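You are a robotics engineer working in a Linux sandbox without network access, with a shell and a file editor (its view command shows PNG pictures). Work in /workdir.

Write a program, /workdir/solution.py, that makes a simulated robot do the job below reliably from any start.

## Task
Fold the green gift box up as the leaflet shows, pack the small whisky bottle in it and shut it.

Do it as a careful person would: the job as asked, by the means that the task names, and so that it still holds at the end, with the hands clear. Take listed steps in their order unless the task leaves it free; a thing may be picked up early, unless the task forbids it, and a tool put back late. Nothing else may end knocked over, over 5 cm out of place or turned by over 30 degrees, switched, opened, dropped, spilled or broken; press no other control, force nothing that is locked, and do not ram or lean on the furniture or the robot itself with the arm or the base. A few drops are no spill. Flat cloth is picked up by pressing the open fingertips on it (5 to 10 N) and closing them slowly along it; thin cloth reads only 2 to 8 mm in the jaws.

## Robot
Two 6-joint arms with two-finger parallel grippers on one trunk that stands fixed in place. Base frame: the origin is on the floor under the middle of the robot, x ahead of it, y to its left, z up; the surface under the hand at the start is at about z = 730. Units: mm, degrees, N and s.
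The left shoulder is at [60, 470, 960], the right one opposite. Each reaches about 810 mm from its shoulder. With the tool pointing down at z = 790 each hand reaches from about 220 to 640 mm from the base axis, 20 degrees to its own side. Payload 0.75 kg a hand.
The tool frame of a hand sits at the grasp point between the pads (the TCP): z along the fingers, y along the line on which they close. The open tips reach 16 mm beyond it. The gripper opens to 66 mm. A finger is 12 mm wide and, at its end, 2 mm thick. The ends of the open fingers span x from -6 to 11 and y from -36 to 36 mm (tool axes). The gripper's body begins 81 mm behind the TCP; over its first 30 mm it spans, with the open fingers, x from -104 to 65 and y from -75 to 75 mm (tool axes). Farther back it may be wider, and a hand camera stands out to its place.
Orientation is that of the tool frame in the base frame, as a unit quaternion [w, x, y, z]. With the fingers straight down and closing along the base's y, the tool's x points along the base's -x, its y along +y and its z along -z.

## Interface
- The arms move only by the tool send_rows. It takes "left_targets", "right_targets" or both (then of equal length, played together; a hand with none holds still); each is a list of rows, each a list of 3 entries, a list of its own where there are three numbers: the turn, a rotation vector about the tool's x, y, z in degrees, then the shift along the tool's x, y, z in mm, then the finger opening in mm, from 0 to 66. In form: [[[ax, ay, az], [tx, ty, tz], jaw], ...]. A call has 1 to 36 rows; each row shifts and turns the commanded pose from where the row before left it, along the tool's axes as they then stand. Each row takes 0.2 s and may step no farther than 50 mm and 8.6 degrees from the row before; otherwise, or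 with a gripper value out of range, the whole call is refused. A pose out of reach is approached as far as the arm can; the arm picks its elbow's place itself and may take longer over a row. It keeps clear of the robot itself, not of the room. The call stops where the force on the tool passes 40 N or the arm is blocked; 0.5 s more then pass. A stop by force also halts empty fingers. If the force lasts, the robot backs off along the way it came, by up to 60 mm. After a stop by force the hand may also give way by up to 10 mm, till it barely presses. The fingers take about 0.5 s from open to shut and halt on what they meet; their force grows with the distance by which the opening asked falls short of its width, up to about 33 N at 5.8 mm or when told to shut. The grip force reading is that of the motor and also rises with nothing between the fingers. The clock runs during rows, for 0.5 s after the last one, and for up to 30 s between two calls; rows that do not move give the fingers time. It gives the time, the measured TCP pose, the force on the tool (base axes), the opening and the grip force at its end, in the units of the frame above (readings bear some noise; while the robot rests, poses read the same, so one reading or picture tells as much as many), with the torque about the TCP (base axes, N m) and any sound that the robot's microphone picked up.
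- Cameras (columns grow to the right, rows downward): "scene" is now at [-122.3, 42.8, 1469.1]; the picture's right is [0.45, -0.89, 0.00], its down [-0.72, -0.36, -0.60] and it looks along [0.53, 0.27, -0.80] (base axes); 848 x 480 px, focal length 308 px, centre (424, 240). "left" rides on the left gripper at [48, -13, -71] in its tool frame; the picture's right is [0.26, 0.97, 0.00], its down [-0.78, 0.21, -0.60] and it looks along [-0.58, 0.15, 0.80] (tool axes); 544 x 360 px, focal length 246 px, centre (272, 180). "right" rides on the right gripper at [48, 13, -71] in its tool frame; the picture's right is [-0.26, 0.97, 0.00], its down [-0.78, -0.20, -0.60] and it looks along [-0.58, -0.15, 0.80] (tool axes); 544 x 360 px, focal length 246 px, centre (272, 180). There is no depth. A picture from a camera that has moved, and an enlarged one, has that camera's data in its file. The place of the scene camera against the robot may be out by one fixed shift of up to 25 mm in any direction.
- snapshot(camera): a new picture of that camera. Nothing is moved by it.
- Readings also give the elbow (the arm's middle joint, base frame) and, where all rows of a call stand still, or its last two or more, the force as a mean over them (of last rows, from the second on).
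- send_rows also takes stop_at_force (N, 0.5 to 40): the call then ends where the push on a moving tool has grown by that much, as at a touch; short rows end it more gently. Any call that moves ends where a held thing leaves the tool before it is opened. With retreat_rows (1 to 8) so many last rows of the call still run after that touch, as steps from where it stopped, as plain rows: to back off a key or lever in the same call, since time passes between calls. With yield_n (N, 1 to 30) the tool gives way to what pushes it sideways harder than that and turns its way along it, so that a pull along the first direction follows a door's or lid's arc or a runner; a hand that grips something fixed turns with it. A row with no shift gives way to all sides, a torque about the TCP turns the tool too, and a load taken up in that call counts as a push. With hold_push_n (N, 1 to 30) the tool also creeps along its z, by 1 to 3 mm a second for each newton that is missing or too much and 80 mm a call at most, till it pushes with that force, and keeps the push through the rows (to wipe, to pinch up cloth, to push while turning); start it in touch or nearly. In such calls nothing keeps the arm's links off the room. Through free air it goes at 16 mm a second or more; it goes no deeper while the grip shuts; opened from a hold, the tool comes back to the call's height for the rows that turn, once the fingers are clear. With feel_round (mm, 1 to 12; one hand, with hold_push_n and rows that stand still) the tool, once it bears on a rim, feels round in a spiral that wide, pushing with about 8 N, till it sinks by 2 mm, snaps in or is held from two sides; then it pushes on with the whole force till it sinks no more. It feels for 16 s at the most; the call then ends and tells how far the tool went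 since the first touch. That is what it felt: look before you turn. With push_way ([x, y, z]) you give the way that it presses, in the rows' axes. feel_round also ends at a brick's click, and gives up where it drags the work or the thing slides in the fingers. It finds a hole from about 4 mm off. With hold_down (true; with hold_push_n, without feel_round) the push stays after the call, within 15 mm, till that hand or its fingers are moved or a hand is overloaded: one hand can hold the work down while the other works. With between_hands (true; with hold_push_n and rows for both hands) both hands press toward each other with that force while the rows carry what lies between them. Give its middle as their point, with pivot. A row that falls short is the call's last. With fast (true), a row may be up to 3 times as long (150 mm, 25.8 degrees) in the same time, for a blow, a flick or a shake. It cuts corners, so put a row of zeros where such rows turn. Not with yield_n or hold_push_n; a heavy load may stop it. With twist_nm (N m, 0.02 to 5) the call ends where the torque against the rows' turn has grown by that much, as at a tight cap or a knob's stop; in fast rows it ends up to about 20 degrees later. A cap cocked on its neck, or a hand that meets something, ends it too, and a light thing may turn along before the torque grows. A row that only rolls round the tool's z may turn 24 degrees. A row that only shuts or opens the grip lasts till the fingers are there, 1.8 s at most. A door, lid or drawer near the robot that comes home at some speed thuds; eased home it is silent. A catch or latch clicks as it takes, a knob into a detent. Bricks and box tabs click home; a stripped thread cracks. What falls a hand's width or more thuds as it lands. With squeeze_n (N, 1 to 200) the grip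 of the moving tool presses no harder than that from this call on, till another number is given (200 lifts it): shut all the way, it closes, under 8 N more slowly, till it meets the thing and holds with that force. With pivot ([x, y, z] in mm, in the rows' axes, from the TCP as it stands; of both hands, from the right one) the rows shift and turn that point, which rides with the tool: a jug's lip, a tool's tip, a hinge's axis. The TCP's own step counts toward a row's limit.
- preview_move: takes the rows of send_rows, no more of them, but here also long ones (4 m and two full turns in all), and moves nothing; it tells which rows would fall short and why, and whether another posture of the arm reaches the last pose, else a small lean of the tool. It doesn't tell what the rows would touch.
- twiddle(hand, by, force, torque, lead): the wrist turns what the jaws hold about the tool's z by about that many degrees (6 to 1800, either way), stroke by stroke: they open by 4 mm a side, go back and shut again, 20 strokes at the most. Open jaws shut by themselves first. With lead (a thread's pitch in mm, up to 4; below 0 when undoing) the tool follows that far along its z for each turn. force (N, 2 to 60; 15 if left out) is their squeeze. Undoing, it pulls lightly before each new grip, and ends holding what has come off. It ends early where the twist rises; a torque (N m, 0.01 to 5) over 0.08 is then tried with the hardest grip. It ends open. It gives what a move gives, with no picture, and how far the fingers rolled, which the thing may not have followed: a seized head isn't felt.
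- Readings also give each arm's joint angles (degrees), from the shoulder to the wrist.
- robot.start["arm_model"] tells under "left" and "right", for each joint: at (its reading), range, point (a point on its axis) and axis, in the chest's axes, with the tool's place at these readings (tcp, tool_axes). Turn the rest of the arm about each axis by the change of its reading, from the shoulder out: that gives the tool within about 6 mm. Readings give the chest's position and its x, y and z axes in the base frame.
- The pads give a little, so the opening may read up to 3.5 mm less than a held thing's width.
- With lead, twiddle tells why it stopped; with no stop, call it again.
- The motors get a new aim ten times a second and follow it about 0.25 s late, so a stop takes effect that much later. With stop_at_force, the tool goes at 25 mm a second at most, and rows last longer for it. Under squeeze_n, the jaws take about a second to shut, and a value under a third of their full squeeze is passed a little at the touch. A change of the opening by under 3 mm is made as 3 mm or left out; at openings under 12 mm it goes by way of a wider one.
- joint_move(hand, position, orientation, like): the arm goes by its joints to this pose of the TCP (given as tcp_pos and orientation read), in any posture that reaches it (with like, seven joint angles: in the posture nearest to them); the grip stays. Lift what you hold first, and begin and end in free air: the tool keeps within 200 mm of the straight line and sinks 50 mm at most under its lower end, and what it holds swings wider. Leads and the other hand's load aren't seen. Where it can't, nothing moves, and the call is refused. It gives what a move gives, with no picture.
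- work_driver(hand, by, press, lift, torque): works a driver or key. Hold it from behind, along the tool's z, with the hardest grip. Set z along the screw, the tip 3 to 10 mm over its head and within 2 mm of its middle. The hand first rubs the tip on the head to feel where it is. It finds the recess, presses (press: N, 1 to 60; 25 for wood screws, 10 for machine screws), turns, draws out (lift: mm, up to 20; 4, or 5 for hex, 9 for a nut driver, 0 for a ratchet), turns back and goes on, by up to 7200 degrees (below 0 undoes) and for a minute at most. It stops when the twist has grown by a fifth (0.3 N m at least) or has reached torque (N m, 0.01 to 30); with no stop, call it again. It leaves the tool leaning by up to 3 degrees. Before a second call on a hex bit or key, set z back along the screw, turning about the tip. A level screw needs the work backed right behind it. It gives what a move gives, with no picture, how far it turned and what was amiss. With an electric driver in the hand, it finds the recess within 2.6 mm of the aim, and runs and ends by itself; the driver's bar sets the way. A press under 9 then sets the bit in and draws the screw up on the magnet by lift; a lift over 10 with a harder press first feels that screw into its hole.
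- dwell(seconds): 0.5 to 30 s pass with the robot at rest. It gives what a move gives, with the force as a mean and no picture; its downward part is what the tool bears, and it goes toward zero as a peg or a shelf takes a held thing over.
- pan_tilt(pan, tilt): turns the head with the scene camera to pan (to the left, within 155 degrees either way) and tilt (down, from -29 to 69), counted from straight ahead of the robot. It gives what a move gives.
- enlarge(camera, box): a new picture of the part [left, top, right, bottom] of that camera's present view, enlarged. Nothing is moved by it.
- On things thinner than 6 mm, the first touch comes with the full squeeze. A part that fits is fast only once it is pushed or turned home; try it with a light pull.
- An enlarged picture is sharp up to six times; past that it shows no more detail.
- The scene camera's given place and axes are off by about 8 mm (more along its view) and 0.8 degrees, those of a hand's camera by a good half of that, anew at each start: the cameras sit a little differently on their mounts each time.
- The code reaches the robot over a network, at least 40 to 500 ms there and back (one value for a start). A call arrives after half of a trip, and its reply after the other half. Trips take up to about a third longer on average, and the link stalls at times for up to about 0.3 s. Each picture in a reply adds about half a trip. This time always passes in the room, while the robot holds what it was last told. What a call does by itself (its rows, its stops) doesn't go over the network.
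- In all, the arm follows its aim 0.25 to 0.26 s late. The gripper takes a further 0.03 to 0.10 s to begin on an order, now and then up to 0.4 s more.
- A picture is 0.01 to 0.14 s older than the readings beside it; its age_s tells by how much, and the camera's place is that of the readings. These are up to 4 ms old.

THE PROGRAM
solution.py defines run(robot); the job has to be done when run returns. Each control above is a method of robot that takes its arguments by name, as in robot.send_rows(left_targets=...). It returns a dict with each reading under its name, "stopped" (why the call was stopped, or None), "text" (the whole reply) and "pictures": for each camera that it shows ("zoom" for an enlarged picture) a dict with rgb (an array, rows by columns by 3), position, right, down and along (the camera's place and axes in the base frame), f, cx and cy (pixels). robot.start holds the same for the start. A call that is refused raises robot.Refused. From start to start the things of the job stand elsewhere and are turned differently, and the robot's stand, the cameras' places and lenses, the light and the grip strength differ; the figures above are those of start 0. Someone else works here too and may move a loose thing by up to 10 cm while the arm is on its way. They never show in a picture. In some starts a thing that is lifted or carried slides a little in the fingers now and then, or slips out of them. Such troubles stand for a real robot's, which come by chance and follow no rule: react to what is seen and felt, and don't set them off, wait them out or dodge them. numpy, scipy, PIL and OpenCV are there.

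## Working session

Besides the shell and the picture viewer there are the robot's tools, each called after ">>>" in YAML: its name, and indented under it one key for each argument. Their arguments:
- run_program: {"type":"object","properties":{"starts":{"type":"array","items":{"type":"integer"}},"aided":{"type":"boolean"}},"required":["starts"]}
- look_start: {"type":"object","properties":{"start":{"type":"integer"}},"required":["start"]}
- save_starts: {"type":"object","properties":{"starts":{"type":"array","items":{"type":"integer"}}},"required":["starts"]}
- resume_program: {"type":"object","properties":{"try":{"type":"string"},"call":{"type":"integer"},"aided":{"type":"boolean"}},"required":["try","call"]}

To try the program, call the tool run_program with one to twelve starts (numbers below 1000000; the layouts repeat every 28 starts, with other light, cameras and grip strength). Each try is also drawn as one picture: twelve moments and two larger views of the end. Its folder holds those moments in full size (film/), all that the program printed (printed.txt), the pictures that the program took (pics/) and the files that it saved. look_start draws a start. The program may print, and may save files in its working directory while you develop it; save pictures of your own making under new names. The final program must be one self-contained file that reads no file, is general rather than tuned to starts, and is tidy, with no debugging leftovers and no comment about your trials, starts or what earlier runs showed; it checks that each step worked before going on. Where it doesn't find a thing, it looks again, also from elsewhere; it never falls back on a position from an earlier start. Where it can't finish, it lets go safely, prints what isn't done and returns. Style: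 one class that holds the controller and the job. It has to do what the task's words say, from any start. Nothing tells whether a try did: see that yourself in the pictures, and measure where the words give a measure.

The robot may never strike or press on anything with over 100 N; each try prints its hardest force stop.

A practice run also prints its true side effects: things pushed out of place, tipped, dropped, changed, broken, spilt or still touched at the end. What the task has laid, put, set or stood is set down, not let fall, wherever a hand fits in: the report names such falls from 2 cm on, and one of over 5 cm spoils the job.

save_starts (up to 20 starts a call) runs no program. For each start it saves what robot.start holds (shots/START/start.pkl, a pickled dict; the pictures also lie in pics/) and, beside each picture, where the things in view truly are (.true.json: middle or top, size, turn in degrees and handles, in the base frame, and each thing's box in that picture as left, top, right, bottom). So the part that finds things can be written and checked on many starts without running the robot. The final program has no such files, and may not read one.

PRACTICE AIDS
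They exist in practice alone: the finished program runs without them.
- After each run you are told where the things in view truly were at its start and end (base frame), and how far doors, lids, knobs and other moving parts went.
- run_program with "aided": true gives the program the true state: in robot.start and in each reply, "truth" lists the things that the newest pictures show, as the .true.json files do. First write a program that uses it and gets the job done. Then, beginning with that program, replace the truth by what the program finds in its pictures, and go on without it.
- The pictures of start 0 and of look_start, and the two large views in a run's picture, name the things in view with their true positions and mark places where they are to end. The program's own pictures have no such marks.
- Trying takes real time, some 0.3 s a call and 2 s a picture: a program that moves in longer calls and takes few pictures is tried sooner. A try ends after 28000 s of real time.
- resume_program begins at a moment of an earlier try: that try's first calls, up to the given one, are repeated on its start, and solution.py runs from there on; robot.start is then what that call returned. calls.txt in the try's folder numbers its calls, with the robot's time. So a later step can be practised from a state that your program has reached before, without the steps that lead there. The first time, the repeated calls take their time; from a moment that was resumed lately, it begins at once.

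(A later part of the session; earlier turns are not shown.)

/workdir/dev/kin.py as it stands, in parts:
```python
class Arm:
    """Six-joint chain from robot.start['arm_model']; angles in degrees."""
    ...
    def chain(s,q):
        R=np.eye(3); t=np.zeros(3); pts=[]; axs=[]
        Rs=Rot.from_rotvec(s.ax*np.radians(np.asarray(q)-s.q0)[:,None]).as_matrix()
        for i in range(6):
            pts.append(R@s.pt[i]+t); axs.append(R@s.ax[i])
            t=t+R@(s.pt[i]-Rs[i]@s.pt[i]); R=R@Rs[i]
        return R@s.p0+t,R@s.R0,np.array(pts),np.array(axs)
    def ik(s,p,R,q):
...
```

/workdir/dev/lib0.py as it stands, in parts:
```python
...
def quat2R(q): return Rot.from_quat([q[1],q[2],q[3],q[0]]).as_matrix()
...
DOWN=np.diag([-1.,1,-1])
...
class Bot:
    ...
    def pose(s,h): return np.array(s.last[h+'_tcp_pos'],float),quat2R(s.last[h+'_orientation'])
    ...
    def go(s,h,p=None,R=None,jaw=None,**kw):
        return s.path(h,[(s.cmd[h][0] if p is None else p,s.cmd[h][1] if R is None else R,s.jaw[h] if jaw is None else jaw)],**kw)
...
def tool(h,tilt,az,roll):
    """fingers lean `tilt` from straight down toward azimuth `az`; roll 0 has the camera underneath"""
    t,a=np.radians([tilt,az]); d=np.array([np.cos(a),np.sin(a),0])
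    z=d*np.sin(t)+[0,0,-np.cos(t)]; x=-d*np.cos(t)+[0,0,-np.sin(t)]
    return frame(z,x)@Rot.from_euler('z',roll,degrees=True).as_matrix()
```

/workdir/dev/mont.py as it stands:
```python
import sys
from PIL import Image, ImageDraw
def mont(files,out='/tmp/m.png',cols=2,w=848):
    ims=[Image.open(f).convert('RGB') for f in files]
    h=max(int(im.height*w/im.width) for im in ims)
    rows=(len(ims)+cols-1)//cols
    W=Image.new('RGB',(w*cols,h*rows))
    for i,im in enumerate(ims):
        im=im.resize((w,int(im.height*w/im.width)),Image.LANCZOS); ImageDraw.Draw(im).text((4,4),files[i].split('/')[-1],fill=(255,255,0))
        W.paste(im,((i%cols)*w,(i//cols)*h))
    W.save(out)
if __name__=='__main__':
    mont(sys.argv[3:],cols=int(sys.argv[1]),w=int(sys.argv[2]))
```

>>> run_program:
  starts: [15,43]
  aided: true

```text
start 15: the program ran to its end; ended at 173 s after 129 calls; force stops 0; side effects: none; picture: runs/006_start15/film.png
truly, at the start (base frame, mm): green gift box middle [382.0, -50.0, 731.0], turned -83.0 degrees; small whisky bottle middle [469.0, 257.0, 796.0], turned 32.0 degrees; green gift box inside top [386.0, -50.0, 732.0], turned -83.0 degrees; green gift box front wall middle [311.0, -58.0, 731.0], turned to 0.0 degrees (shut 90.0, open 0.0); green gift box right front ear middle [324.0, -158.0, 731.0], turned to -0.0 degrees (shut 90.0, open 0.0); green gift box right outer wall middle [394.0, -152.0, 731.0], turned to -0.0 degrees (shut 90.0, open 0.0); green gift box right wall top middle [397.0, -175.0, 731.0], turned to 0.0 degrees (shut 90.0, open 0.0); green gift box left inner wall middle [366.0, 97.0, 731.0], turned to 0.0 degrees (shut 90.0, open 0.0); green gift box right inner wall middle [399.0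, -197.0, 731.0], turned to 0.0 degrees (shut 90.0, open 0.0); green gift box back wall middle [454.0, -42.0, 731.0], turned to -0.0 degrees (shut 90.0, open 0.0); green gift box left wall top middle [368.0, 74.0, 731.0], turned to 0.0 degrees (shut 90.0, open 0.0); green gift box left front ear middle [301.0, 41.0, 731.0], turned to -0.0 degrees (shut 90.0, open 0.0); green gift box right back ear middle [464.0, -142.0, 731.0], turned to 0.0 degrees (shut 90.0, open 0.0); green gift box left outer wall middle [371.0, 51.0, 731.0], turned to -0.0 degrees (shut 90.0, open 0.0); end post middle [496.0, 405.0, 753.0], turned 90.0 degrees; green gift box left back ear middle [441.0, 57.0, 731.0], turned to 0.0 degrees (shut 90.0, open 0.0)
truly, at the end (base frame, mm): green gift box middle [382.0, -50.0, 731.0], turned -83.0 degrees; small whisky bottle middle [469.0, 257.0, 796.0], turned 32.0 degrees; green gift box inside top [386.0, -50.0, 732.0], turned -83.0 degrees; brass finial middle [313.0, 430.0, 743.0], turned 90.0 degrees; folded red t-shirt middle [452.0, -464.0, 759.0], turned -89.0 degrees; brass finial middle [313.0, 500.0, 743.0], turned 90.0 degrees; end post middle [496.0, 405.0, 753.0], turned 90.0 degrees; folded red t-shirt middle [469.0, -459.0, 739.0], turned -91.0 degrees; end post middle [496.0, 485.0, 753.0], turned 90.0 degrees; green gift box right inner wall middle [399.0, -197.0, 731.0], turned to 0.0 degrees (shut 90.0, open 0.0); green gift box right wall top middle [397.0, -175.0, 731.0], turned to 0.0 degrees (shut 90.0, open 0.0); green gift box right front ear middle [324.0, -158.0, 731.0], turned to -0.0 degrees (shut 90.0, open 0.0); green gift box right outer wall middle [394.0, -152.0, 731.0], turned to -0.0 degrees (shut 90.0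, open 0.0); green gift box right back ear middle [464.0, -142.0, 731.0], turned to 0.0 degrees (shut 90.0, open 0.0); brass peg middle [335.0, 662.0, 746.0], turned 90.0 degrees; green gift box left inner wall middle [366.0, 97.0, 731.0], turned to 0.0 degrees (shut 90.0, open 0.0)
truly, parts that move: green gift box front wall turns from 90 (shut) to 0 (open) degrees: 0 at the start, 0 to 0 on the way, 0 at the end; green gift box right front ear turns from 90 (shut) to 0 (open) degrees: -0 at the start, -0 to -0 on the way, -0 at the end; green gift box right outer wall turns from 90 (shut) to 0 (open) degrees: -0 at the start, -0 to -0 on the way, -0 at the end; green gift box right wall top turns from 90 (shut) to 0 (open) degrees: 0 at the start, 0 to 0 on the way, 0 at the end; green gift box left inner wall turns from 90 (shut) to 0 (open) degrees: 0 at the start, 0 to 0 on the way, 0 at the end; green gift box right inner wall turns from 90 (shut) to 0 (open) degrees: 0 at the start, 0 to 0 on the way, 0 at the end; green gift box back wall turns from 90 (shut) to 0 (open) degrees: -0 at the start, -0 to -0 on the way, -0 at the end; green gift box left wall top turns from 90 (shut) to 0 (open) degrees: 0 at the start, 0 to 0 on the way, 0 at the end
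1 gf 0.0
 right t 79.7 pos [ 293.1 -168.6  843.9] err [-0.4  2.7 -3. ] rot [-0.2 -0.1  0.5] F [4.4, 4.9, -2.4] w 65.9 gf 0.0
 right t 84.6 pos [356.3 -59.6 853.1] err [ 1.1 -1.9  2.2] rot [ 0.3  0.3 -0.6] F [-3.4, -3.8, 1.3] w 0.0 gf 25.8
 left t 93.4 pos [304.7  23.9 847.7] err [-0.4  4.3 -1.1] rot [ 0.7 -0.5 -0.2] F [-2.4, 4.5, 1.3] w 65.9 gf 0.1
 left t 96.8 pos [289.1 -35.  848.9] err [ 0.4  4.5 -2.3] rot [ 0.8 -0.3 -0.1] F [-2.3, 6.1, 1.6] w 0.0 gf 26.1
 left t 100.0 pos [308.4  31.7 860.6] err [ 0.6  0.9 -7.1] rot [ 0.8 -0.1  0.1] F [4.4, -5.4, -2.7] w 30.1 gf 0.0
 left t 103.5 pos [376.1 -56.7 791.1] err [ 2.6  3.4 -0.1] rot [ 0.4 -0.2  0.2] F [-5.5, 8.7, 2.4] w 65.9 gf 0.0
 left t 107.1 pos [309.9 -63.2 801.2] err [3.7 3.  0.3] rot [ 0.7 -0.5 -0.4] F [-5.6, 11.9, 1.6] w 0.0 gf 25.8
 left t 111.4 pos [287.   33.1 835.8] err [-0.   0.8 -9. ] rot [ 1.2  0.2 -0. ] F [3.5, -8.1, -1.9] w 30.1 gf 0.0
 left t 116.3 pos [421.4  47.2 821.2] err [-0.5  1.  -0.1] rot [ 0.6 -0.1  0.3] F [-6.4, 6.0, 0.4] w 65.9 gf 0.0
 left t 120.2 pos [308.6 104.1 865.1] err [ 3.8  2.2 -4.9] rot [0.9 0.1 0. ] F [3.8, -5.5, -2.4] w 0.0 gf 25.7
 left t 123.9 pos [358.7  29.4 795.5] err [ 0.3  2.7 -0.3] rot [ 0.5 -0.2 -0.8] F [-3.1, 6.5, 1.6] w 30.1 gf 0.2
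 left t 128.6 pos [321.7 -70.8 845.1] err [ 3.8  3.2 -1.8] rot [ 0.9 -0.5 -0.2] F [-4.4, 9.9, 0.9] w 65.9 gf 0.0
 left t 132.7 pos [289.5  24.6 814.8] err [ 3.1  2.3 -7.1] rot [1.1 0.  0.6] F [3.7, -7.5, -2.2] w 0.0 gf 25.9
 left t 137.0 pos [394.1 -13.5 791.5] err [-2.2  2.3  0. ] rot [ 0.4 -0.1  0.2] F [-4.6, 8.0, 1.3] w 30.1 gf 0.1
 left t 141.4 pos [301.1 -54.1 829.2] err [ 4.3  1.5 -3.2] rot [ 0.7 -0.4 -0.2] F [0.3, -1.4, 0.7] w 65.9 gf 0.1
 left t 144.7 pos [295.7 -32.  780.3] err [ -0.4   1.6 -10.7] rot [1.5 0.2 0.1] F [3.5, -7.3, -3.9] w 0.0 gf 25.9
 left t 148.0 pos [301.6  -9.4 845.1] err [  1.1   5.  -13.9] rot [ 1.7  0.2 -0. ] F [0.2, 0.9, -3.3] w 30.1 gf 0.0
 left t 152.5 pos [393.6  42.8 837. ] err [-1.5  1.4 -0.3] rot [ 0.4 -0.   0.1] F [-5.9, 7.8, 0.6] w 65.9 gf 0.1
 left t 157.4 pos [332.4 -34.1 848.5] err [  2.6   1.6 -13.3] rot [ 1.4  0.4 -0.1] F [7.4, -8.4, -2.0] w 0.0 gf 25.4
 left t 160.5 pos [309.1  -8.1 873.5] err [ -0.6   0.2 -10.4] rot [ 1.3  0.5 -0.1] F [4.9, -7.0, -1.5] w 30.1 gf 0.0
 left t 163.6 pos [388.2   3.6 794.8] err [-0.2 -0.1  0.3] rot [0.5 0.1 0.1] F [-3.1, 2.6, 2.7] w 65.9 gf 0.0
 left t 168.1 pos [363.3  80.  835.3] err [ 2.6  2.5 -8.5] rot [1.  0.5 0.5] F [5.0, -6.0, -2.5] w 0.0 gf 25.4

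start 43: the program ran to its end; ended at 158 s after 129 calls; force stops 0; side effects: none; picture: runs/006_start43/film.png
truly, at the start (base frame, mm): green gift box middle [382.0, -50.0, 731.0], turned -83.0 degrees; small whisky bottle middle [469.0, 257.0, 796.0], turned 32.0 degrees; green gift box inside top [386.0, -50.0, 732.0], turned -83.0 degrees; green gift box left inner wall middle [366.0, 97.0, 731.0], turned to 0.0 degrees (shut 90.0, open 0.0); green gift box left wall top middle [368.0, 74.0, 731.0], turned to 0.0 degrees (shut 90.0, open 0.0); green gift box left outer wall middle [371.0, 51.0, 731.0], turned to -0.0 degrees (shut 90.0, open 0.0); green gift box left back ear middle [441.0, 57.0, 731.0], turned to 0.0 degrees (shut 90.0, open 0.0); green gift box left front ear middle [301.0, 41.0, 731.0], turned to -0.0 degrees (shut 90.0, open 0.0); brass finial middle [313.0, 430.0, 743.0], turned 90.0 degrees; end post middle [496.0, 405.0, 753.0], turned 90.0 degrees; green gift box front wall middle [311.0, -58.0, 731.0], turned to 0.0 degrees (shut 90.0, open 0.0); green gift box right front ear middle [324.0, -157.0, 731.0], turned to -0.0 degrees (shut 90.0, open 0.0); green gift box left lid wing middle [517.0, 53.0, 731.0], turned to 0.0 degrees (shut 90.0, open 0.0); green gift box right outer wall middle [394.0, -151.0, 731.0], turned to -0.0 degrees (shut 90.0, open 0.0); brass finial middle [313.0, 500.0, 743.0], turned 90.0 degrees; green gift box right wall top middle [397.0, -175.0, 731.0], turned to 0.0 degrees (shut 90.0, open 0.0)
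truly, at the end (base frame, mm): green gift box middle [382.0, -50.0, 731.0], turned -83.0 degrees; small whisky bottle middle [469.0, 257.0, 796.0], turned 32.0 degrees; green gift box inside top [386.0, -50.0, 732.0], turned -83.0 degrees; brass finial middle [313.0, 430.0, 743.0], turned 90.0 degrees; folded red t-shirt middle [452.0, -464.0, 759.0], turned -89.0 degrees; brass finial middle [313.0, 500.0, 743.0], turned 90.0 degrees; end post middle [496.0, 405.0, 753.0], turned 90.0 degrees; folded red t-shirt middle [469.0, -459.0, 739.0], turned -91.0 degrees; end post middle [496.0, 485.0, 753.0], turned 90.0 degrees; green gift box right inner wall middle [399.0, -197.0, 731.0], turned to 0.0 degrees (shut 90.0, open 0.0); green gift box right wall top middle [397.0, -175.0, 731.0], turned to 0.0 degrees (shut 90.0, open 0.0); green gift box right front ear middle [324.0, -157.0, 731.0], turned to -0.0 degrees (shut 90.0, open 0.0); green gift box right outer wall middle [394.0, -151.0, 731.0], turned to -0.0 degrees (shut 90.0, open 0.0); brass peg middle [335.0, 662.0, 746.0], turned 90.0 degrees; green gift box right back ear middle [464.0, -141.0, 731.0], turned to 0.0 degrees (shut 90.0, open 0.0); green gift box left inner wall middle [366.0, 97.0, 731.0], turned to 0.0 degrees (shut 90.0, open 0.0)
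truly, parts that move: green gift box left inner wall turns from 90 (shut) to 0 (open) degrees: 0 at the start, 0 to 0 on the way, 0 at the end; green gift box left wall top turns from 90 (shut) to 0 (open) degrees: 0 at the start, 0 to 0 on the way, 0 at the end; green gift box left outer wall turns from 90 (shut) to 0 (open) degrees: -0 at the start, -0 to -0 on the way, -0 at the end; green gift box left back ear turns from 90 (shut) to 0 (open) degrees: 0 at the start, 0 to 0 on the way, 0 at the end; green gift box left front ear turns from 90 (shut) to 0 (open) degrees: -0 at the start, -0 to -0 on the way, -0 at the end; green gift box front wall turns from 90 (shut) to 0 (open) degrees: 0 at the start, 0 to 0 on the way, 0 at the end; green gift box right front ear turns from 90 (shut) to 0 (open) degrees: -0 at the start, -0 to -0 on the way, -0 at the end; green gift box left lid wing turns from 90 (shut) to 0 (open) degrees: 0 at the start, 0 to 0 on the way, 0 at the end
 w 30.1 gf 0.0
 right t 76.3 pos [385.8 -68.2 884. ] err [-1.3 -0.2 -7.1] rot [-0.1  0.8  0.2] F [4.5, 5.3, -2.0] w 65.9 gf 0.0
 right t 80.5 pos [ 357.3 -116.3  871.5] err [ 1.4 -0.4 -5.5] rot [-0.3  0.8 -0.5] F [6.1, 6.4, -0.7] w 0.0 gf 26.1
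 left t 88.1 pos [294.8  51.9 859.1] err [-0.8  1.2  1.2] rot [0.4 0.1 0.2] F [-4.0, 3.8, 1.3] w 65.9 gf 0.2
 left t 91.0 pos [ 366.9 -110.4  818.1] err [ 0.4  1.9 -1.2] rot [ 0.6 -0.2  0.1] F [-4.3, 9.2, 0.9] w 0.0 gf 25.2
 left t 94.6 pos [371.3  14.7 786.7] err [ -0.2   1.2 -10.8] rot [1.1 0.5 0.3] F [3.4, -6.3, -4.4] w 30.1 gf 0.1
 left t 98.5 pos [408.5 -29.4 792.1] err [-1.9  0.5 -1.5] rot [ 0.6  0.3 -0.6] F [-3.6, 6.4, 2.5] w 65.9 gf 0.1
 left t 101.3 pos [ 301.9 -113.9  821.7] err [-1.   1.7 -2.7] rot [ 1.  -0.5 -0.4] F [-3.2, 7.8, 0.8] w 0.0 gf 25.4
 left t 105.2 pos [299.5 -84.6 826. ] err [-0.   0.3 -0.7] rot [ 0.5 -0.   0.5] F [-5.7, 12.2, -0.1] w 30.1 gf 0.0
 left t 109.4 pos [353.5 -20.2 814.4] err [  0.9   0.7 -14.3] rot [1.2 0.5 0.3] F [4.8, -10.0, -3.0] w 65.9 gf 0.0
 left t 112.5 pos [441.4  37.2 853.4] err [ -0.1  -1.1 -12. ] rot [1.1 0.9 0.4] F [5.7, -8.9, -2.7] w 0.0 gf 23.5
 left t 114.9 pos [379.   40.9 834.6] err [ 0.1 -2.6 -8.3] rot [ 1.   0.4 -0.3] F [3.9, -7.3, -2.8] w 30.1 gf 0.0
 left t 117.4 pos [468.2  94.5 861.7] err [-2.6  2.8 -8.9] rot [1.  0.8 0.2] F [-1.4, 1.3, -1.9] w 65.9 gf 0.1
 left t 120.1 pos [383.9  97.9 869.7] err [ 2.1  2.4 -6.5] rot [1.  0.5 0.2] F [3.1, -3.6, -3.2] w 0.0 gf 22.9
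 left t 123.1 pos [357.1  30.1 837.9] err [ 0.1  0.4 -0.2] rot [0.5 0.  0.2] F [-2.3, 6.0, 1.1] w 30.1 gf 0.0
 left t 126.6 pos [354.   23.4 854.9] err [ 1.  -2.5 -1. ] rot [ 0.3 -0.2 -0.4] F [2.1, -3.4, 0.2] w 65.9 gf 0.1
 left t 130.8 pos [393.6  48.3 824.4] err [6.1 1.  2.7] rot [ 0.  -0.2  0.4] F [1.3, -2.4, 0.1] w 0.0 gf 25.0
 left t 134.9 pos [366.5  -4.2 790.5] err [ 0.5 -0.2 -0.2] rot [ 0.5 -0.1 -0.6] F [-4.8, 7.0, 1.7] w 30.1 gf 0.1
 left t 138.2 pos [307.9 -79.9 867.6] err [ 1.8 -0.6  0.5] rot [ 0.7 -0.3 -0.1] F [-3.3, 10.4, 0.9] w 65.9 gf 0.0
 left t 141.4 pos [335.5 -28.2 798.6] err [ 2.3 -2.1  5.6] rot [ 0.3 -0.3  0.1] F [0.1, -1.0, 2.2] w 0.0 gf 26.3
 left t 145.3 pos [368.4  10.2 870.7] err [  2.8   2.9 -14.4] rot [1.5 0.9 0.5] F [4.0, -3.7, -2.8] w 30.1 gf 0.0
 left t 149.5 pos [473.   44.2 861.7] err [-1.3 -0.5 -1. ] rot [0.4 0.4 0.1] F [-9.6, 7.7, 0.1] w 65.9 gf 0.0
 left t 153.4 pos [336.3 103.6 842. ] err [ 2.4  0.9 -6.1] rot [ 0.9  0.4 -0.2] F [3.7, -4.6, -2.5] w 0.0 gf 25.8
```

```bash
cd /workdir; ls runs/006*start15; python3 dev/mont.py 4 380 $(ls runs/006*start15/pics/*right.png | sed -n 2,9p) $(ls runs/006*start15/pics/*left.png | sed -n 2,5p)
```

```text
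cal.pkl
calls.txt
film
film.png
pics
printed.txt
solution.py
```

```bash
cd /workdir; cat > dev/blank.py <<'E'
HALF=np.array([(0,-81.4),(7.8,-84.6),(11,-92.4),(78.4,-92.4),(78.4,-91),(100.5,-89.5),(124.5,-75),(124.5,-56),(121,-52.5),(122.8,-51),(122.8,-48.5),(167,-45.5),
 (167,45.5),(122.8,48.5),(122.8,51),(121,52.5),(124.5,56),(124.5,75),(100.5,89.5),(78.4,91),(78.4,93),(72.6,93),(72.6,95),(81,98),(90.5,108),(105.3,135.5),(105.3,175.5),(72.6,187),(72.6,192.3),(67.8,192.3),(67.8,206),(65.5,216),(57,225.5),(46,228.7),(0,228.7)])
def outline(half=HALF,step=4.,minlen=8):
    P=np.r_[half,(half*[-1,1])[-2:0:-1]]; pts=[];nrm=[];idx=[]
    for i,(a,b) in enumerate(zip(P,np.roll(P,-1,0))):
        L=np.linalg.norm(b-a)
        if L<minlen: continue
        n=int(L/step); t=(np.arange(n)+.5)/n; t=t[(t*L>1.5)&((1-t)*L>1.5)]
        pts+=list(a+t[:,None]*(b-a)); nrm+=[np.array([(b-a)[1],-(b-a)[0]])/L]*len(t); idx+=[i]*len(t)
    return np.array(pts),np.array(nrm),np.array(idx)
def greenness(rgb):
    f=cv2.GaussianBlur(rgb.astype('f4'),(0,0),.7)
    return (f[...,1]-f[...,0])/(f[...,1]+f[...,0]+8),f.max(-1)
def bil(im,uv): 
    return cv2.remap(im,(uv[...,0]-.5).astype('f4'),(uv[...,1]-.5).astype('f4'),cv2.INTER_LINEAR,borderValue=float('nan'))
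def campose(p):
    U,_,V=np.linalg.svd(np.c_[p['right'],p['down'],p['along']]); return np.array(p['position'],float),U@V
def prj(c,R,p,P):
    d=(P-c)@R; return d[...,:2]/np.maximum(d[...,2:],5)*p['f']+[p['cx'],p['cy']]
def edges(g,v,uv,n,w):
    t=np.arange(-w-3,w+3.01,.5); S=uv[:,None]+n[:,None]*t[:,None]
    G=bil(g,S);V=bil(v,S)
    ins,out=G[:,:-12],G[:,12:]
    cross=(G[:,5:-7]>0)&(G[:,6:-6]<=0)&(ins>.06)&(out<-.03)&(V[:,12:]>.7*V[:,:-12])
    cost=np.where(cross,np.abs(t[6:-6]),1e9); k=cost.argmin(1); i=np.arange(len(k)); ok=cost[i,k]<1e8
    # refine on the steepest step
    a,b=G[i,k+5],G[i,k+6]
    return t[k+5]+.5*a/np.maximum(a-b,1e-6),ok
def pnp(p,box,half=HALF):
    from scipy.optimize import least_squares
    pts,nrm,idx=outline(half); y=np.radians(box[2]); Rb=np.array([[np.cos(y),-np.sin(y)],[np.sin(y),np.cos(y)]])
    W=lambda a:np.c_[a@Rb.T+box[:2],np.full(len(a),731.)]
    P,P2=W(pts),W(pts+nrm*.5); g,v=greenness(p['rgb']); c0,R0=campose(p); x=np.zeros(6)
    f=lambda x,P:prj(c0+x[:3],Rot.from_rotvec(np.radians(x[3:])).as_matrix()@R0,p,P)
    for w in(30,30,20,12,6,3,3):
        uv=f(x,P); T=f(x,W(pts+np.c_[-nrm[:,1],nrm[:,0]]*.5))-uv; n=np.c_[T[:,1],-T[:,0]]; n/=np.linalg.norm(n,axis=1)[:,None]+1e-9
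        n*=np.sign(((f(x,P2)-uv)*n).sum(1))[:,None]
        d,ok=edges(g,v,uv,n,w)
        tg=(uv+n*d[:,None])[ok]
        r=least_squares(lambda x:np.r_[((f(x,P[ok])-tg)*n[ok]).sum(1),x/[30,30,30,10,10,10]*w/3],x,loss='cauchy',f_scale=w/5); x=r.x
    res=r.fun[:-6]; cov=np.linalg.inv(r.jac.T@r.jac)
    return c0+x[:3],Rot.from_rotvec(np.radians(x[3:])).as_matrix()@R0,dict(n=ok.sum(),rms=np.median(np.abs(res)),sd=np.sqrt(np.diag(cov)),uv=f(x,P),ok=ok,tg=tg,idx=idx,pts=pts,nrm=nrm,x=x,res=res,n2=n)
E
cat > dev/t2.py <<'E'
import sys
for f in('lib0','kin','blank'): exec(open(f'dev/{f}.py').read())
for run in sys.argv[1:]:
    D=pickle.load(open(f'runs/{run}/cal.pkl','rb')); box=np.array([382.3,-50.2,-83.3]); ims=[]
    for v in D['views']:
        c,R,i=pnp(v['pic'],box); v['c'],v['R'],v['info']=c,R,i
        im=v['pic']['rgb'].copy()
        for u,o in zip(i['uv'],i['ok']):
            if abs(u).max()<1e4: cv2.circle(im,(int(u[0]),int(u[1])),1,(255,0,255) if o else (255,255,0),-1)
        ims.append(cv2.resize(im,(380,251),interpolation=cv2.INTER_AREA))
    pickle.dump(D,open(f'/tmp/{run}.pkl','wb'))
    for v in D['views'][::3]: i=v['info'];print(v['h'],i['n'],round(i['rms'],2),i['x'],i['sd'])
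cv2.imwrite('/tmp/m.png',np.vstack([np.hstack(ims[k:k+4]) for k in(0,16,24)])[...,::-1])
E
python3 dev/t2.py 006_start15 006_start43
```

```text
right 183 0.19 [-5.9  6.8  2.8  2.5  0.9 -2.9] [0.3 0.9 0.6 0.1 0.1 0.1]
right 180 0.11 [-4.3  6.1  4.5  2.3  0.9 -3. ] [0.4 0.7 0.5 0.1 0.1 0.1]
right 114 0.12 [-5.3  2.2  2.5  0.3  0.3 -3.9] [1.5 2.1 1.  0.3 0.2 0.4]
right 242 0.15 [-1.4 -4.3 -0.6  1.8 -0.5 -3.2] [0.5 0.3 0.3 0.1 0.1 0.1]
right 118 0.12 [-8.8  2.5  0.2  2.  -0.4 -3.1] [0.4 1.8 0.4 0.2 0.1 0.2]
right 193 0.16 [-5.4 -3.4 -1.5  2.1 -0.3 -3.4] [0.3 0.5 0.4 0.1 0.1 0.1]
right 177 0.1 [-8.9  0.4 -1.6  2.  -0.4 -3.5] [0.4 0.7 1.  0.1 0.1 0.1]
left 115 0.13 [12.1  4.7 -4.7  0.7  1.5  1.8] [0.4 0.8 0.7 0.2 0.2 0.1]
left 76 0.17 [ 9.5  7.6 -1.3  0.5  1.9  1.1] [0.4 0.8 0.7 0.2 0.2 0.1]
left 133 0.16 [ 6.2 -1.  -2.7  0.4  1.6  1.6] [0.5 0.6 0.9 0.2 0.2 0.1]
left 122 0.14 [11.2  3.5 -1.3  0.4  1.5  1.7] [0.3 0.5 0.5 0.1 0.2 0.1]
left 79 0.15 [10.8  1.9 -0.7  0.4  2.   1.4] [0.3 0.7 0.8 0.3 0.1 0.1]
left 139 0.12 [ 8.1  5.  -3.   0.   2.   0.7] [0.7 0.9 0.4 0.2 0.2 0.1]
left 121 0.2 [ 6.4 -1.2 -2.2  0.2  1.8  1.3] [0.6 0.6 0.4 0.2 0.1 0.1]
right 247 0.15 [-0.6  1.  -6.7  0.8 -0.2 -3.6] [0.3 0.3 0.5 0.1 0.1 0.1]
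right 147 0.14 [-5.1  1.1 -6.   2.   0.1 -3.3] [0.4 1.1 0.5 0.2 0.1 0.1]
right 228 0.11 [-0.9  1.3 -6.1  0.4  0.5 -3.9] [0.4 0.4 0.7 0.1 0.1 0.1]
right 214 0.14 [-5.   3.4 -4.9  0.5  0.5 -3.7] [0.5 0.7 0.5 0.1 0.1 0.1]
right 121 0.11 [-3.3  1.1 -6.1 -0.4  0.8 -3.6] [1.2 0.5 1.4 0.3 0.1 0.2]
right 179 0.15 [-2.1  1.1 -7.3  1.7  0.1 -3.5] [0.3 0.5 0.4 0.1 0.1 0.1]
right 176 0.19 [-3.   4.1 -3.6  1.6  0.7 -3.7] [0.7 1.2 0.4 0.2 0.2 0.1]
left 50 0.1 [12.5  8.4 -1.9 -0.2  2.6  1.9] [3.4 2.3 2.2 0.6 1.  0.1]
left 105 0.15 [11.8 10.4 -3.6 -0.4  2.   2.4] [0.6 1.4 1.5 0.4 0.3 0.1]
left 109 0.15 [ 0.3  0.6 -3.4 -0.   1.7  2.5] [0.6 0.7 0.3 0.2 0.1 0.1]
left 164 0.21 [-0.6 -0.6 -1.5  0.2  1.9  2.3] [0.7 0.5 0.6 0.1 0.2 0.1]
left 103 0.17 [ 3.1  1.6 -3.2 -0.2  0.7  3.2] [0.4 0.6 0.4 0.2 0.1 0.1]
left 77 0.1 [ 9.4 -0.9  2.5  0.2  2.4  0.8] [2.6 2.3 2.5 0.8 1.1 0.2]
left 119 0.18 [ 3.4 -2.7  0.8  0.5  2.2  2.4] [0.7 0.7 0.7 0.2 0.2 0.1]
```

View /tmp/m.png

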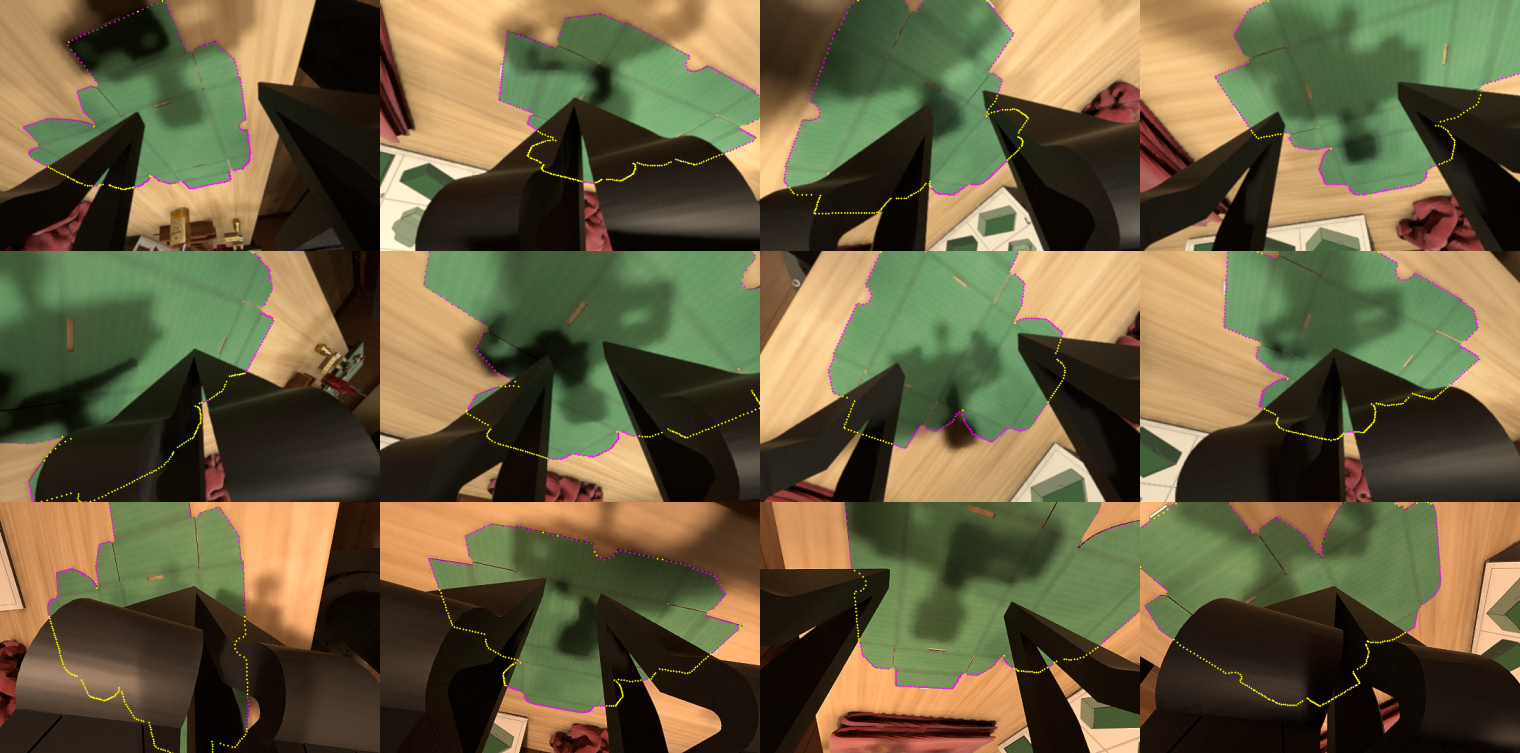

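```bash
cd /workdir; cat > dev/t3.py <<'E'
import sys
from scipy.optimize import least_squares
for f in('lib0','kin','blank'): exec(open(f'dev/{f}.py').read())
np.set_printoptions(precision=2)
def grav(A,q):
    p,R,pts,axs=A.chain(q)
    com=[(pts[1]*.3+pts[2]*.7,.8,1),(pts[2]*.4+pts[3]*.6,.32,2),(pts[3]*.3+pts[4]*.7,.41,3),(pts[4]*.5+pts[5]*.5,.115,4),(p-R[:,2]*100-R[:,0]*10,.6,5)]
    tau=np.zeros(6)
    for c,m,l in com:
        for j in range(l+1): tau[j]+=np.cross(c-pts[j],[0,0,-9.81*m])@axs[j]/1000
    return tau
for run in sys.argv[1:]:
  D=pickle.load(open(f'/tmp/{run}.pkl','rb'))
  for h in('right','left'):
    A=Arm(D['start']['arm_model'][h],np.array(D['start']['chest position']))
    V=[v for v in D['views'] if v['h']==h]
    for v in V:
        v['q']=np.array(v['read'][h+'_joint angles'])[A.J]; v['p']=np.array(v['read'][h+'_tcp_pos']); v['Rt']=quat2R(v['read'][h+'_orientation'])
        v['fk']=A.chain(v['q']); v['tau']=grav(A,v['q']); c,R=campose(v['pic']); v['mc']=v['Rt'].T@(c-v['p']); v['mR']=v['Rt'].T@R
        qc,_=A.ik(*v['cmd'],v['q']); v['lag']=qc-v['q']
    print(run,h,'mount spread',np.std([v['mc'] for v in V],0),np.mean([v['mc'] for v in V],0))
    def res(x,use):
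        x=x*use; out=[]
        for v in V:
            p,R,pts,axs=v['fk']; dq=np.radians(x[6:12]+x[12:18]*v['tau']+x[18:24]*np.tanh(v['lag']/.1)+x[30:36]*v['lag'])
            w=axs.T@dq+np.radians(x[27:30]); dp=np.cross(axs,p-pts).T@dq+x[24:27]
            Rt=Rot.from_rotvec(w).as_matrix()@v['Rt']; c=v['p']+dp+Rt@(v['mc']+x[:3]); Rc=Rt@Rot.from_rotvec(np.radians(x[3:6])).as_matrix()@v['mR']
            tip=v['mR'].T@(np.array([0,0,16])-v['mc'])
            out.append(np.r_[(c+Rc@tip)-(v['c']+v['R']@tip),np.degrees(Rot.from_matrix(Rc@v['R'].T).as_rotvec())])
        return np.array(out)
    Wt=np.array([1/(np.r_[v['info']['sd'][:3],v['info']['sd'][3:]]+[.3,.3,.3,.05,.05,.05]) for v in V])
    for name,sl in(('none',[]),('mount',[(0,6)]),('mount+base',[(0,6),(24,30)]),('mount+off',[(0,12),(24,26)]),('+grav',[(0,18),(24,26)]),('+play',[(0,26)]),('+lag',[(0,18),(24,26),(30,36)])):
        use=np.zeros(36)
        for a,b in sl: use[a:b]=1
        r=least_squares(lambda x:np.r_[(res(x,use)*Wt).ravel(),x*.3],np.zeros(36),loss='soft_l1')
        print('  ',name,np.sqrt((res(r.x,use)**2).mean(0)), r.x[use>0] if name in('mount','+grav') else '')
E
python3 dev/t3.py 006_start15 006_start43
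```

```text
006_start15 right mount spread [0.15 0.19 0.13] [ 47.25  11.84 -71.99]
   none [5.32 4.56 1.52 1.8  0.42 3.45] 
   mount [2.89 3.04 0.56 1.55 0.65 0.45] [ 6.36  5.2   0.11  0.06 -1.44  3.41]
   mount+base [1.8  1.04 0.79 0.59 0.22 0.52] 
   mount+off [0.4  0.35 0.36 0.09 0.08 0.06] 
   +grav [0.37 0.37 0.34 0.09 0.08 0.06] [ 5.3   0.69 -0.53  0.01 -0.16  0.33 -0.23  0.11 -0.31  0.94 -1.7   2.26 -0.   -0.02  0.12  0.08  0.03  0.23 -5.35 -0.89]
   +play [0.38 0.36 0.35 0.09 0.08 0.06] 
   +lag [0.37 0.33 0.34 0.1  0.08 0.06] 
006_start15 left mount spread [0.15 0.17 0.16] [ 48.27 -12.78 -70.78]
   none [7.2  4.94 3.83 0.42 1.83 1.27] 
   mount [1.54 4.36 1.82 0.79 0.93 0.43] [-8.53  4.74  2.66  0.31  1.21 -1.55]
   mount+base [0.69 1.23 1.18 0.4  0.21 0.33] 
   mount+off [0.37 0.48 0.39 0.09 0.09 0.06] 
   +grav [0.38 0.48 0.39 0.08 0.09 0.06] [-4.81  3.39  3.98  0.15 -0.12  0.19 -0.42 -0.11  0.07  1.42  1.36  0.45 -0.   -0.01  0.01  0.09  0.14  0.66  4.83  0.39]
   +play [0.4  0.47 0.38 0.08 0.09 0.05] 
   +lag [0.39 0.49 0.36 0.08 0.09 0.05] 
006_start43 right mount spread [0.18 0.22 0.18] [ 47.25  11.84 -72.02]
   none [3.91 2.73 5.97 1.68 0.49 3.45] 
   mount [2.61 3.6  0.85 1.28 0.81 0.33] [ 4.06  1.78  6.49 -0.17 -0.85  3.54]
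   mount+base [1.37 0.75 0.91 0.58 0.29 0.41] 
   mount+off [0.38 0.52 0.41 0.1  0.1  0.07] 
   +grav [0.34 0.51 0.4  0.09 0.11 0.07] [ 2.33 -2.66  4.93 -0.25  0.4   1.04 -0.14  0.14 -0.36  0.92 -1.66  1.76  0.    0.01  0.08  0.1   0.37  0.9  -4.8  -1.27]
   +play [0.33 0.52 0.38 0.1  0.1  0.06] 
   +lag [0.33 0.52 0.36 0.09 0.11 0.06] 
006_start43 left mount spread [0.13 0.14 0.23] [ 48.24 -12.78 -70.82]
   none [5.54 4.9  2.75 0.4  2.1  2.22] 
   mount [2.94 5.24 1.9  1.09 1.25 0.37] [-6.34  2.1   1.31  1.    0.86 -2.3 ]
   mount+base [0.8  1.46 1.53 0.31 0.34 0.45] 
   mount+off [0.49 0.48 0.56 0.17 0.15 0.12] 
   +grav [0.47 0.5  0.54 0.17 0.15 0.11] [-5.45  1.22  1.18 -0.08  0.25  0.66 -0.23 -0.19  0.17  1.44  1.45  2.11 -0.    0.02 -0.05 -0.17 -0.2  -1.65  6.53  1.78]
   +play [0.43 0.51 0.53 0.17 0.15 0.11] 
   +lag [0.48 0.51 0.53 0.17 0.15 0.11] 
```

```bash
cd /workdir; cat > dev/t4.py <<'E'
import sys
for f in('lib0','kin','blank'): exec(open(f'dev/{f}.py').read())
src=open('dev/t3.py').read(); exec(src[src.index('def grav'):src.index('for run in')])
np.set_printoptions(precision=2)
for run in sys.argv[1:]:
  D=pickle.load(open(f'/tmp/{run}.pkl','rb'))
  for h in('right','left'):
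    A=Arm(D['start']['arm_model'][h],np.array(D['start']['chest position']))
    V=[v for v in D['views'] if v['h']==h]; L=[];S=[];T=[]
    for a,v in zip(V,V[1:]):
        q=np.array(v['read'][h+'_joint angles'])[A.J]; qc,_=A.ik(*v['cmd'],q)
        rv=Rot.from_matrix(a['cmd'][1].T@v['cmd'][1]).as_rotvec(); f=.85
        qb,_=A.ik(a['cmd'][0]*(1-f)+f*v['cmd'][0],a['cmd'][1]@Rot.from_rotvec(rv*f).as_matrix(),q)
        L.append(qc-q);S.append(qc-qb);T.append(grav(A,q))
    L,S,T=map(np.array,(L,S,T)); print(run,h)
    for j in range(6):
        o=np.argsort(S[:,j]); 
        if h=='left' and j in(0,1,2,4):print('   ',' '.join(f'{S[k,j]:.1f}:{L[k,j]:.2f}' for k in o))
        m=np.abs(S[:,j])>.5; X=np.c_[np.sign(S[:,j]),T[:,j],np.ones(len(S))][m]; c=np.linalg.lstsq(X,L[m,j],rcond=None)[0]
        print(j,c,'res',np.std(X@c-L[m,j]).round(2),'tau',T[:,j].min().round(2),T[:,j].max().round(2))
E
python3 dev/t4.py 006_start15 006_start43
```

```text
006_start15 right
0 [ 0.21  0.   -0.01] res 0.15 tau 0.0 0.0
1 [ 0.77 -0.28  1.62] res 0.13 tau 4.91 9.22
2 [ 0.29  1.08 -3.04] res 0.31 tau 2.59 3.55
3 [ 0.14  1.34 -0.05] res 0.29 tau -0.24 0.17
4 [-0.05 -1.27 -0.04] res 0.34 tau -0.05 0.26
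5 [ 0.4  -1.41 -0.1 ] res 0.31 tau -0.01 0.04
006_start15 left
    -2.4:-0.13 -2.2:-0.12 -1.8:-0.13 -1.6:-0.14 -0.9:-0.19 -0.7:-0.17 -0.3:0.11 -0.3:-0.17 -0.1:-0.14 0.5:0.17 0.6:0.28 0.6:0.20 0.8:0.16 1.0:0.22 1.1:0.27 1.1:0.19 1.3:0.17 2.2:0.34 2.5:0.39
0 [0.19 0.   0.05] res 0.06 tau 0.0 0.0
    -3.5:-1.36 -2.8:-0.96 -2.2:-1.13 -2.1:-1.33 -1.8:-1.43 -1.4:-1.94 -0.8:-1.46 -0.2:-0.76 0.0:-0.82 0.1:-1.31 0.9:-0.26 0.9:0.17 1.3:-0.08 2.0:0.28 2.8:0.38 3.1:0.11 3.2:0.18 3.6:-0.03 5.3:0.16
1 [ 0.86 -0.25  1.37] res 0.18 tau 6.36 9.16
    -8.5:-0.30 -6.2:0.05 -4.3:-0.72 -3.7:-0.40 -3.3:-0.53 -2.9:0.23 -2.9:0.19 -2.6:-0.30 -2.2:0.28 -1.5:-0.64 -1.4:0.93 -0.0:0.10 1.9:0.50 2.7:1.06 3.2:0.69 3.2:0.51 4.6:0.75 4.9:0.59 5.3:0.63
2 [ 0.46  0.77 -2.25] res 0.37 tau 3.03 3.6
3 [ 0.18 -0.27  0.7 ] res 0.32 tau -0.25 0.13
    -6.9:-0.61 -4.5:-0.57 -3.4:-0.65 -2.7:-0.40 -2.0:-0.29 -0.1:-0.04 0.2:-0.13 0.5:-0.57 0.8:-0.21 0.9:-0.33 1.1:-0.23 1.5:-0.01 2.0:-0.59 3.2:0.07 3.8:-0.14 3.9:-0.52 4.0:-0.27 4.5:0.53 5.1:0.03
4 [ 0.17 -0.03 -0.32] res 0.26 tau -0.05 0.38
5 [  0.42 -15.33  -0.17] res 0.35 tau -0.02 0.04
006_start43 right
0 [0.14 0.   0.05] res 0.18 tau 0.0 0.0
1 [ 0.61 -0.07  0.25] res 0.25 tau 4.7 8.9
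2 [ 0.38  0.13 -0.38] res 0.4 tau 2.56 3.49
3 [-0.01  0.29 -0.39] res 0.22 tau -0.3 0.17
4 [ 0.07  1.35 -0.29] res 0.26 tau -0.16 0.15
5 [0.33 5.23 0.2 ] res 0.34 tau -0.01 0.04
006_start43 left
    -2.8:-0.13 -2.4:-0.18 -2.0:-0.04 -1.7:-0.22 -1.5:-0.07 -1.1:0.04 -0.7:-0.07 -0.4:0.02 -0.2:-0.13 0.0:-0.13 0.4:0.28 0.7:0.04 1.2:-0.18 1.2:-0.06 1.3:0.67 1.4:0.44 1.8:-0.01 2.0:0.26 2.8:-0.22
0 [0.11 0.   0.01] res 0.22 tau 0.0 0.0
    -2.4:-1.19 -1.4:-2.08 -1.2:-2.04 -1.1:-0.99 -1.0:-2.00 -0.8:-1.60 -0.7:-1.60 -0.2:-0.69 0.2:-0.05 0.4:-0.77 0.5:-0.23 0.9:-0.27 0.9:-0.11 1.9:0.25 1.9:-0.21 2.5:-0.49 2.6:-0.56 4.4:-2.96 6.0:0.00
1 [ 0.85 -0.73  5.  ] res 0.58 tau 6.71 9.41
    -10.9:5.93 -10.5:0.03 -5.5:1.07 -3.8:0.72 -2.2:-0.05 -1.8:0.45 -1.7:-0.23 -1.2:0.60 -0.3:1.11 -0.1:0.32 0.8:1.10 1.0:1.50 1.4:0.88 1.5:0.45 1.8:0.97 2.3:1.38 2.4:1.24 4.0:0.67 4.4:0.78
2 [ 0.24  2.69 -8.09] res 1.26 tau 3.07 3.62
3 [ 0.01 -0.98  0.33] res 0.29 tau -0.3 0.22
    -3.1:-0.24 -2.9:-0.75 -1.6:-0.98 -1.4:-0.41 -1.2:-0.67 -0.9:-0.47 -0.8:-0.62 -0.1:-0.54 0.7:-0.46 0.8:-0.60 0.9:-0.37 1.2:-0.83 1.5:-0.49 1.8:-0.82 2.1:-0.71 2.1:-0.53 4.8:-0.52 6.8:-0.92 7.0:-3.58
4 [-0.13  1.9  -0.99] res 0.67 tau -0.02 0.34
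5 [  0.33 -13.41  -0.16] res 0.26 tau -0.03 0.04
```

```bash
cd /workdir; cat >> dev/lib0.py <<'E'
_LOG=open('log.txt','w')
def print(*a,**k):
    import builtins; builtins.print(*a,**k,file=_LOG,flush=True)
E
cat > dev/e3.py <<'E'
def run(robot):
    b=Bot(robot); h='right'; out=[]
    b.go('left',[330,380,1020],DOWN)
    A=Arm(robot.start['arm_model'][h],np.array(robot.start['chest position']))
    R=tool(h,30,90,0); p=np.array([380,-50,800.])
    b.go(h,p,R)
    def rec(tag):
        q=np.array(b.last[h+'_joint angles'])[A.J]; qc,_=A.ik(*b.cmd[h],q)
        out.append((tag,b.cmd[h],b.pose(h),q,qc,b.last[h+'_force']))
        print(tag,b.cmd[h][0],b.pose(h)[0]-b.cmd[h][0],np.round(qc-q,2).tolist(),b.last[h+'_force'])
    rec('s')
    for d in([0,0,-3],[0,0,3],[0,0,-3],[3,0,0],[-3,0,0],[0,3,0],[0,-3,0]):
        for i in range(8):
            p=p+d; b.go(h,p); rec(str(d))
    for i in range(12):
        p=p+[0,0,-5]; b.go(h,p); rec('dn')
    for i in range(8):
        p=p+[0,0,4]; b.go(h,p); rec('up')
    b.go(h,p+[0,0,-40],stop_at_force=3,step=5); rec('touch'); print(b.last['text'])
    b.go(h); rec('zero')
    b.go(h); rec('zero')
    pickle.dump(out,open('lag.pkl','wb'))
E
cat dev/lib0.py dev/kin.py dev/e3.py > solution.py
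```

```text
(no output)
```

>>> run_program:
  starts: [15]

```text
start 15: the program ran to its end; ended at 90 s after 81 calls; force stops 0; side effects: gift box is still touched; picture: runs/007_start15/film.png
truly, at the start (base frame, mm): green gift box middle [382.0, -50.0, 731.0], turned -83.0 degrees; small whisky bottle middle [469.0, 257.0, 796.0], turned 32.0 degrees; green gift box inside top [386.0, -50.0, 732.0], turned -83.0 degrees; green gift box front wall middle [311.0, -58.0, 731.0], turned to 0.0 degrees (shut 90.0, open 0.0); green gift box right front ear middle [324.0, -158.0, 731.0], turned to -0.0 degrees (shut 90.0, open 0.0); green gift box right outer wall middle [394.0, -152.0, 731.0], turned to -0.0 degrees (shut 90.0, open 0.0); green gift box right wall top middle [397.0, -175.0, 731.0], turned to 0.0 degrees (shut 90.0, open 0.0); green gift box left inner wall middle [366.0, 97.0, 731.0], turned to 0.0 degrees (shut 90.0, open 0.0); green gift box right inner wall middle [399.0, -197.0, 731.0], turned to 0.0 degrees (shut 90.0, open 0.0); green gift box back wall middle [454.0, -42.0, 731.0], turned to -0.0 degrees (shut 90.0, open 0.0); green gift box left wall top middle [368.0, 74.0, 731.0], turned to 0.0 degrees (shut 90.0, open 0.0); green gift box left front ear middle [301.0, 41.0, 731.0], turned to -0.0 degrees (shut 90.0, open 0.0); green gift box right back ear middle [464.0, -142.0, 731.0], turned to 0.0 degrees (shut 90.0, open 0.0); green gift box left outer wall middle [371.0, 51.0, 731.0], turned to -0.0 degrees (shut 90.0, open 0.0); end post middle [496.0, 405.0, 753.0], turned 90.0 degrees; green gift box left back ear middle [441.0, 57.0, 731.0], turned to 0.0 degrees (shut 90.0, open 0.0)
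truly, at the end (base frame, mm): green gift box middle [386.0, -46.0, 731.0], turned -83.0 degrees; small whisky bottle middle [469.0, 257.0, 796.0], turned 32.0 degrees; green gift box inside top [390.0, -45.0, 732.0], turned -83.0 degrees; green gift box front wall middle [315.0, -54.0, 731.0], turned to 0.1 degrees (shut 90.0, open 0.0); green gift box back wall middle [458.0, -37.0, 731.0], turned to -0.0 degrees (shut 90.0, open 0.0); green gift box left outer wall middle [375.0, 56.0, 731.0], turned to 0.0 degrees (shut 90.0, open 0.0); green gift box right outer wall middle [398.0, -147.0, 731.0], turned to 0.0 degrees (shut 90.0, open 0.0); green gift box left front ear middle [305.0, 46.0, 731.0], turned to 0.0 degrees (shut 90.0, open 0.0); green gift box left back ear middle [445.0, 62.0, 731.0], turned to 0.0 degrees (shut 90.0, open 0.0); green gift box right front ear middle [328.0, -153.0, 731.0], turned to 0.0 degrees (shut 90.0, open 0.0); green gift box right back ear middle [468.0, -137.0, 731.0], turned to 0.0 degrees (shut 90.0, open 0.0); green gift box left wall top middle [372.0, 79.0, 731.0], turned to -0.0 degrees (shut 90.0, open 0.0); green gift box right wall top middle [401.0, -170.0, 731.0], turned to -0.0 degrees (shut 90.0, open 0.0); green gift box lid middle [528.0, -29.0, 731.0], turned to 0.0 degrees (shut 90.0, open 0.0); green gift box left inner wall middle [370.0, 101.0, 731.0], turned to -0.0 degrees (shut 90.0, open 0.0); green gift box right inner wall middle [403.0, -193.0, 731.0], turned to -0.0 degrees (shut 90.0, open 0.0)
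truly, parts that move: green gift box front wall turns from 90 (shut) to 0 (open) degrees: 0 at the start, 0 to 0.1 on the way, 0.1 at the end; green gift box right front ear turns from 90 (shut) to 0 (open) degrees: -0 at the start, -0 to -0 on the way, 0 at the end; green gift box right outer wall turns from 90 (shut) to 0 (open) degrees: -0 at the start, -0 to -0 on the way, 0 at the end; green gift box right wall top turns from 90 (shut) to 0 (open) degrees: 0 at the start, 0 to 0 on the way, -0 at the end; green gift box left inner wall turns from 90 (shut) to 0 (open) degrees: 0 at the start, 0 to 0 on the way, -0 at the end; green gift box right inner wall turns from 90 (shut) to 0 (open) degrees: 0 at the start, 0 to 0 on the way, -0 at the end; green gift box back wall turns from 90 (shut) to 0 (open) degrees: -0 at the start, -0 to -0 on the way, -0 at the end; green gift box left wall top turns from 90 (shut) to 0 (open) degrees: 0 at the start, 0 to 0 on the way, -0 at the end
```

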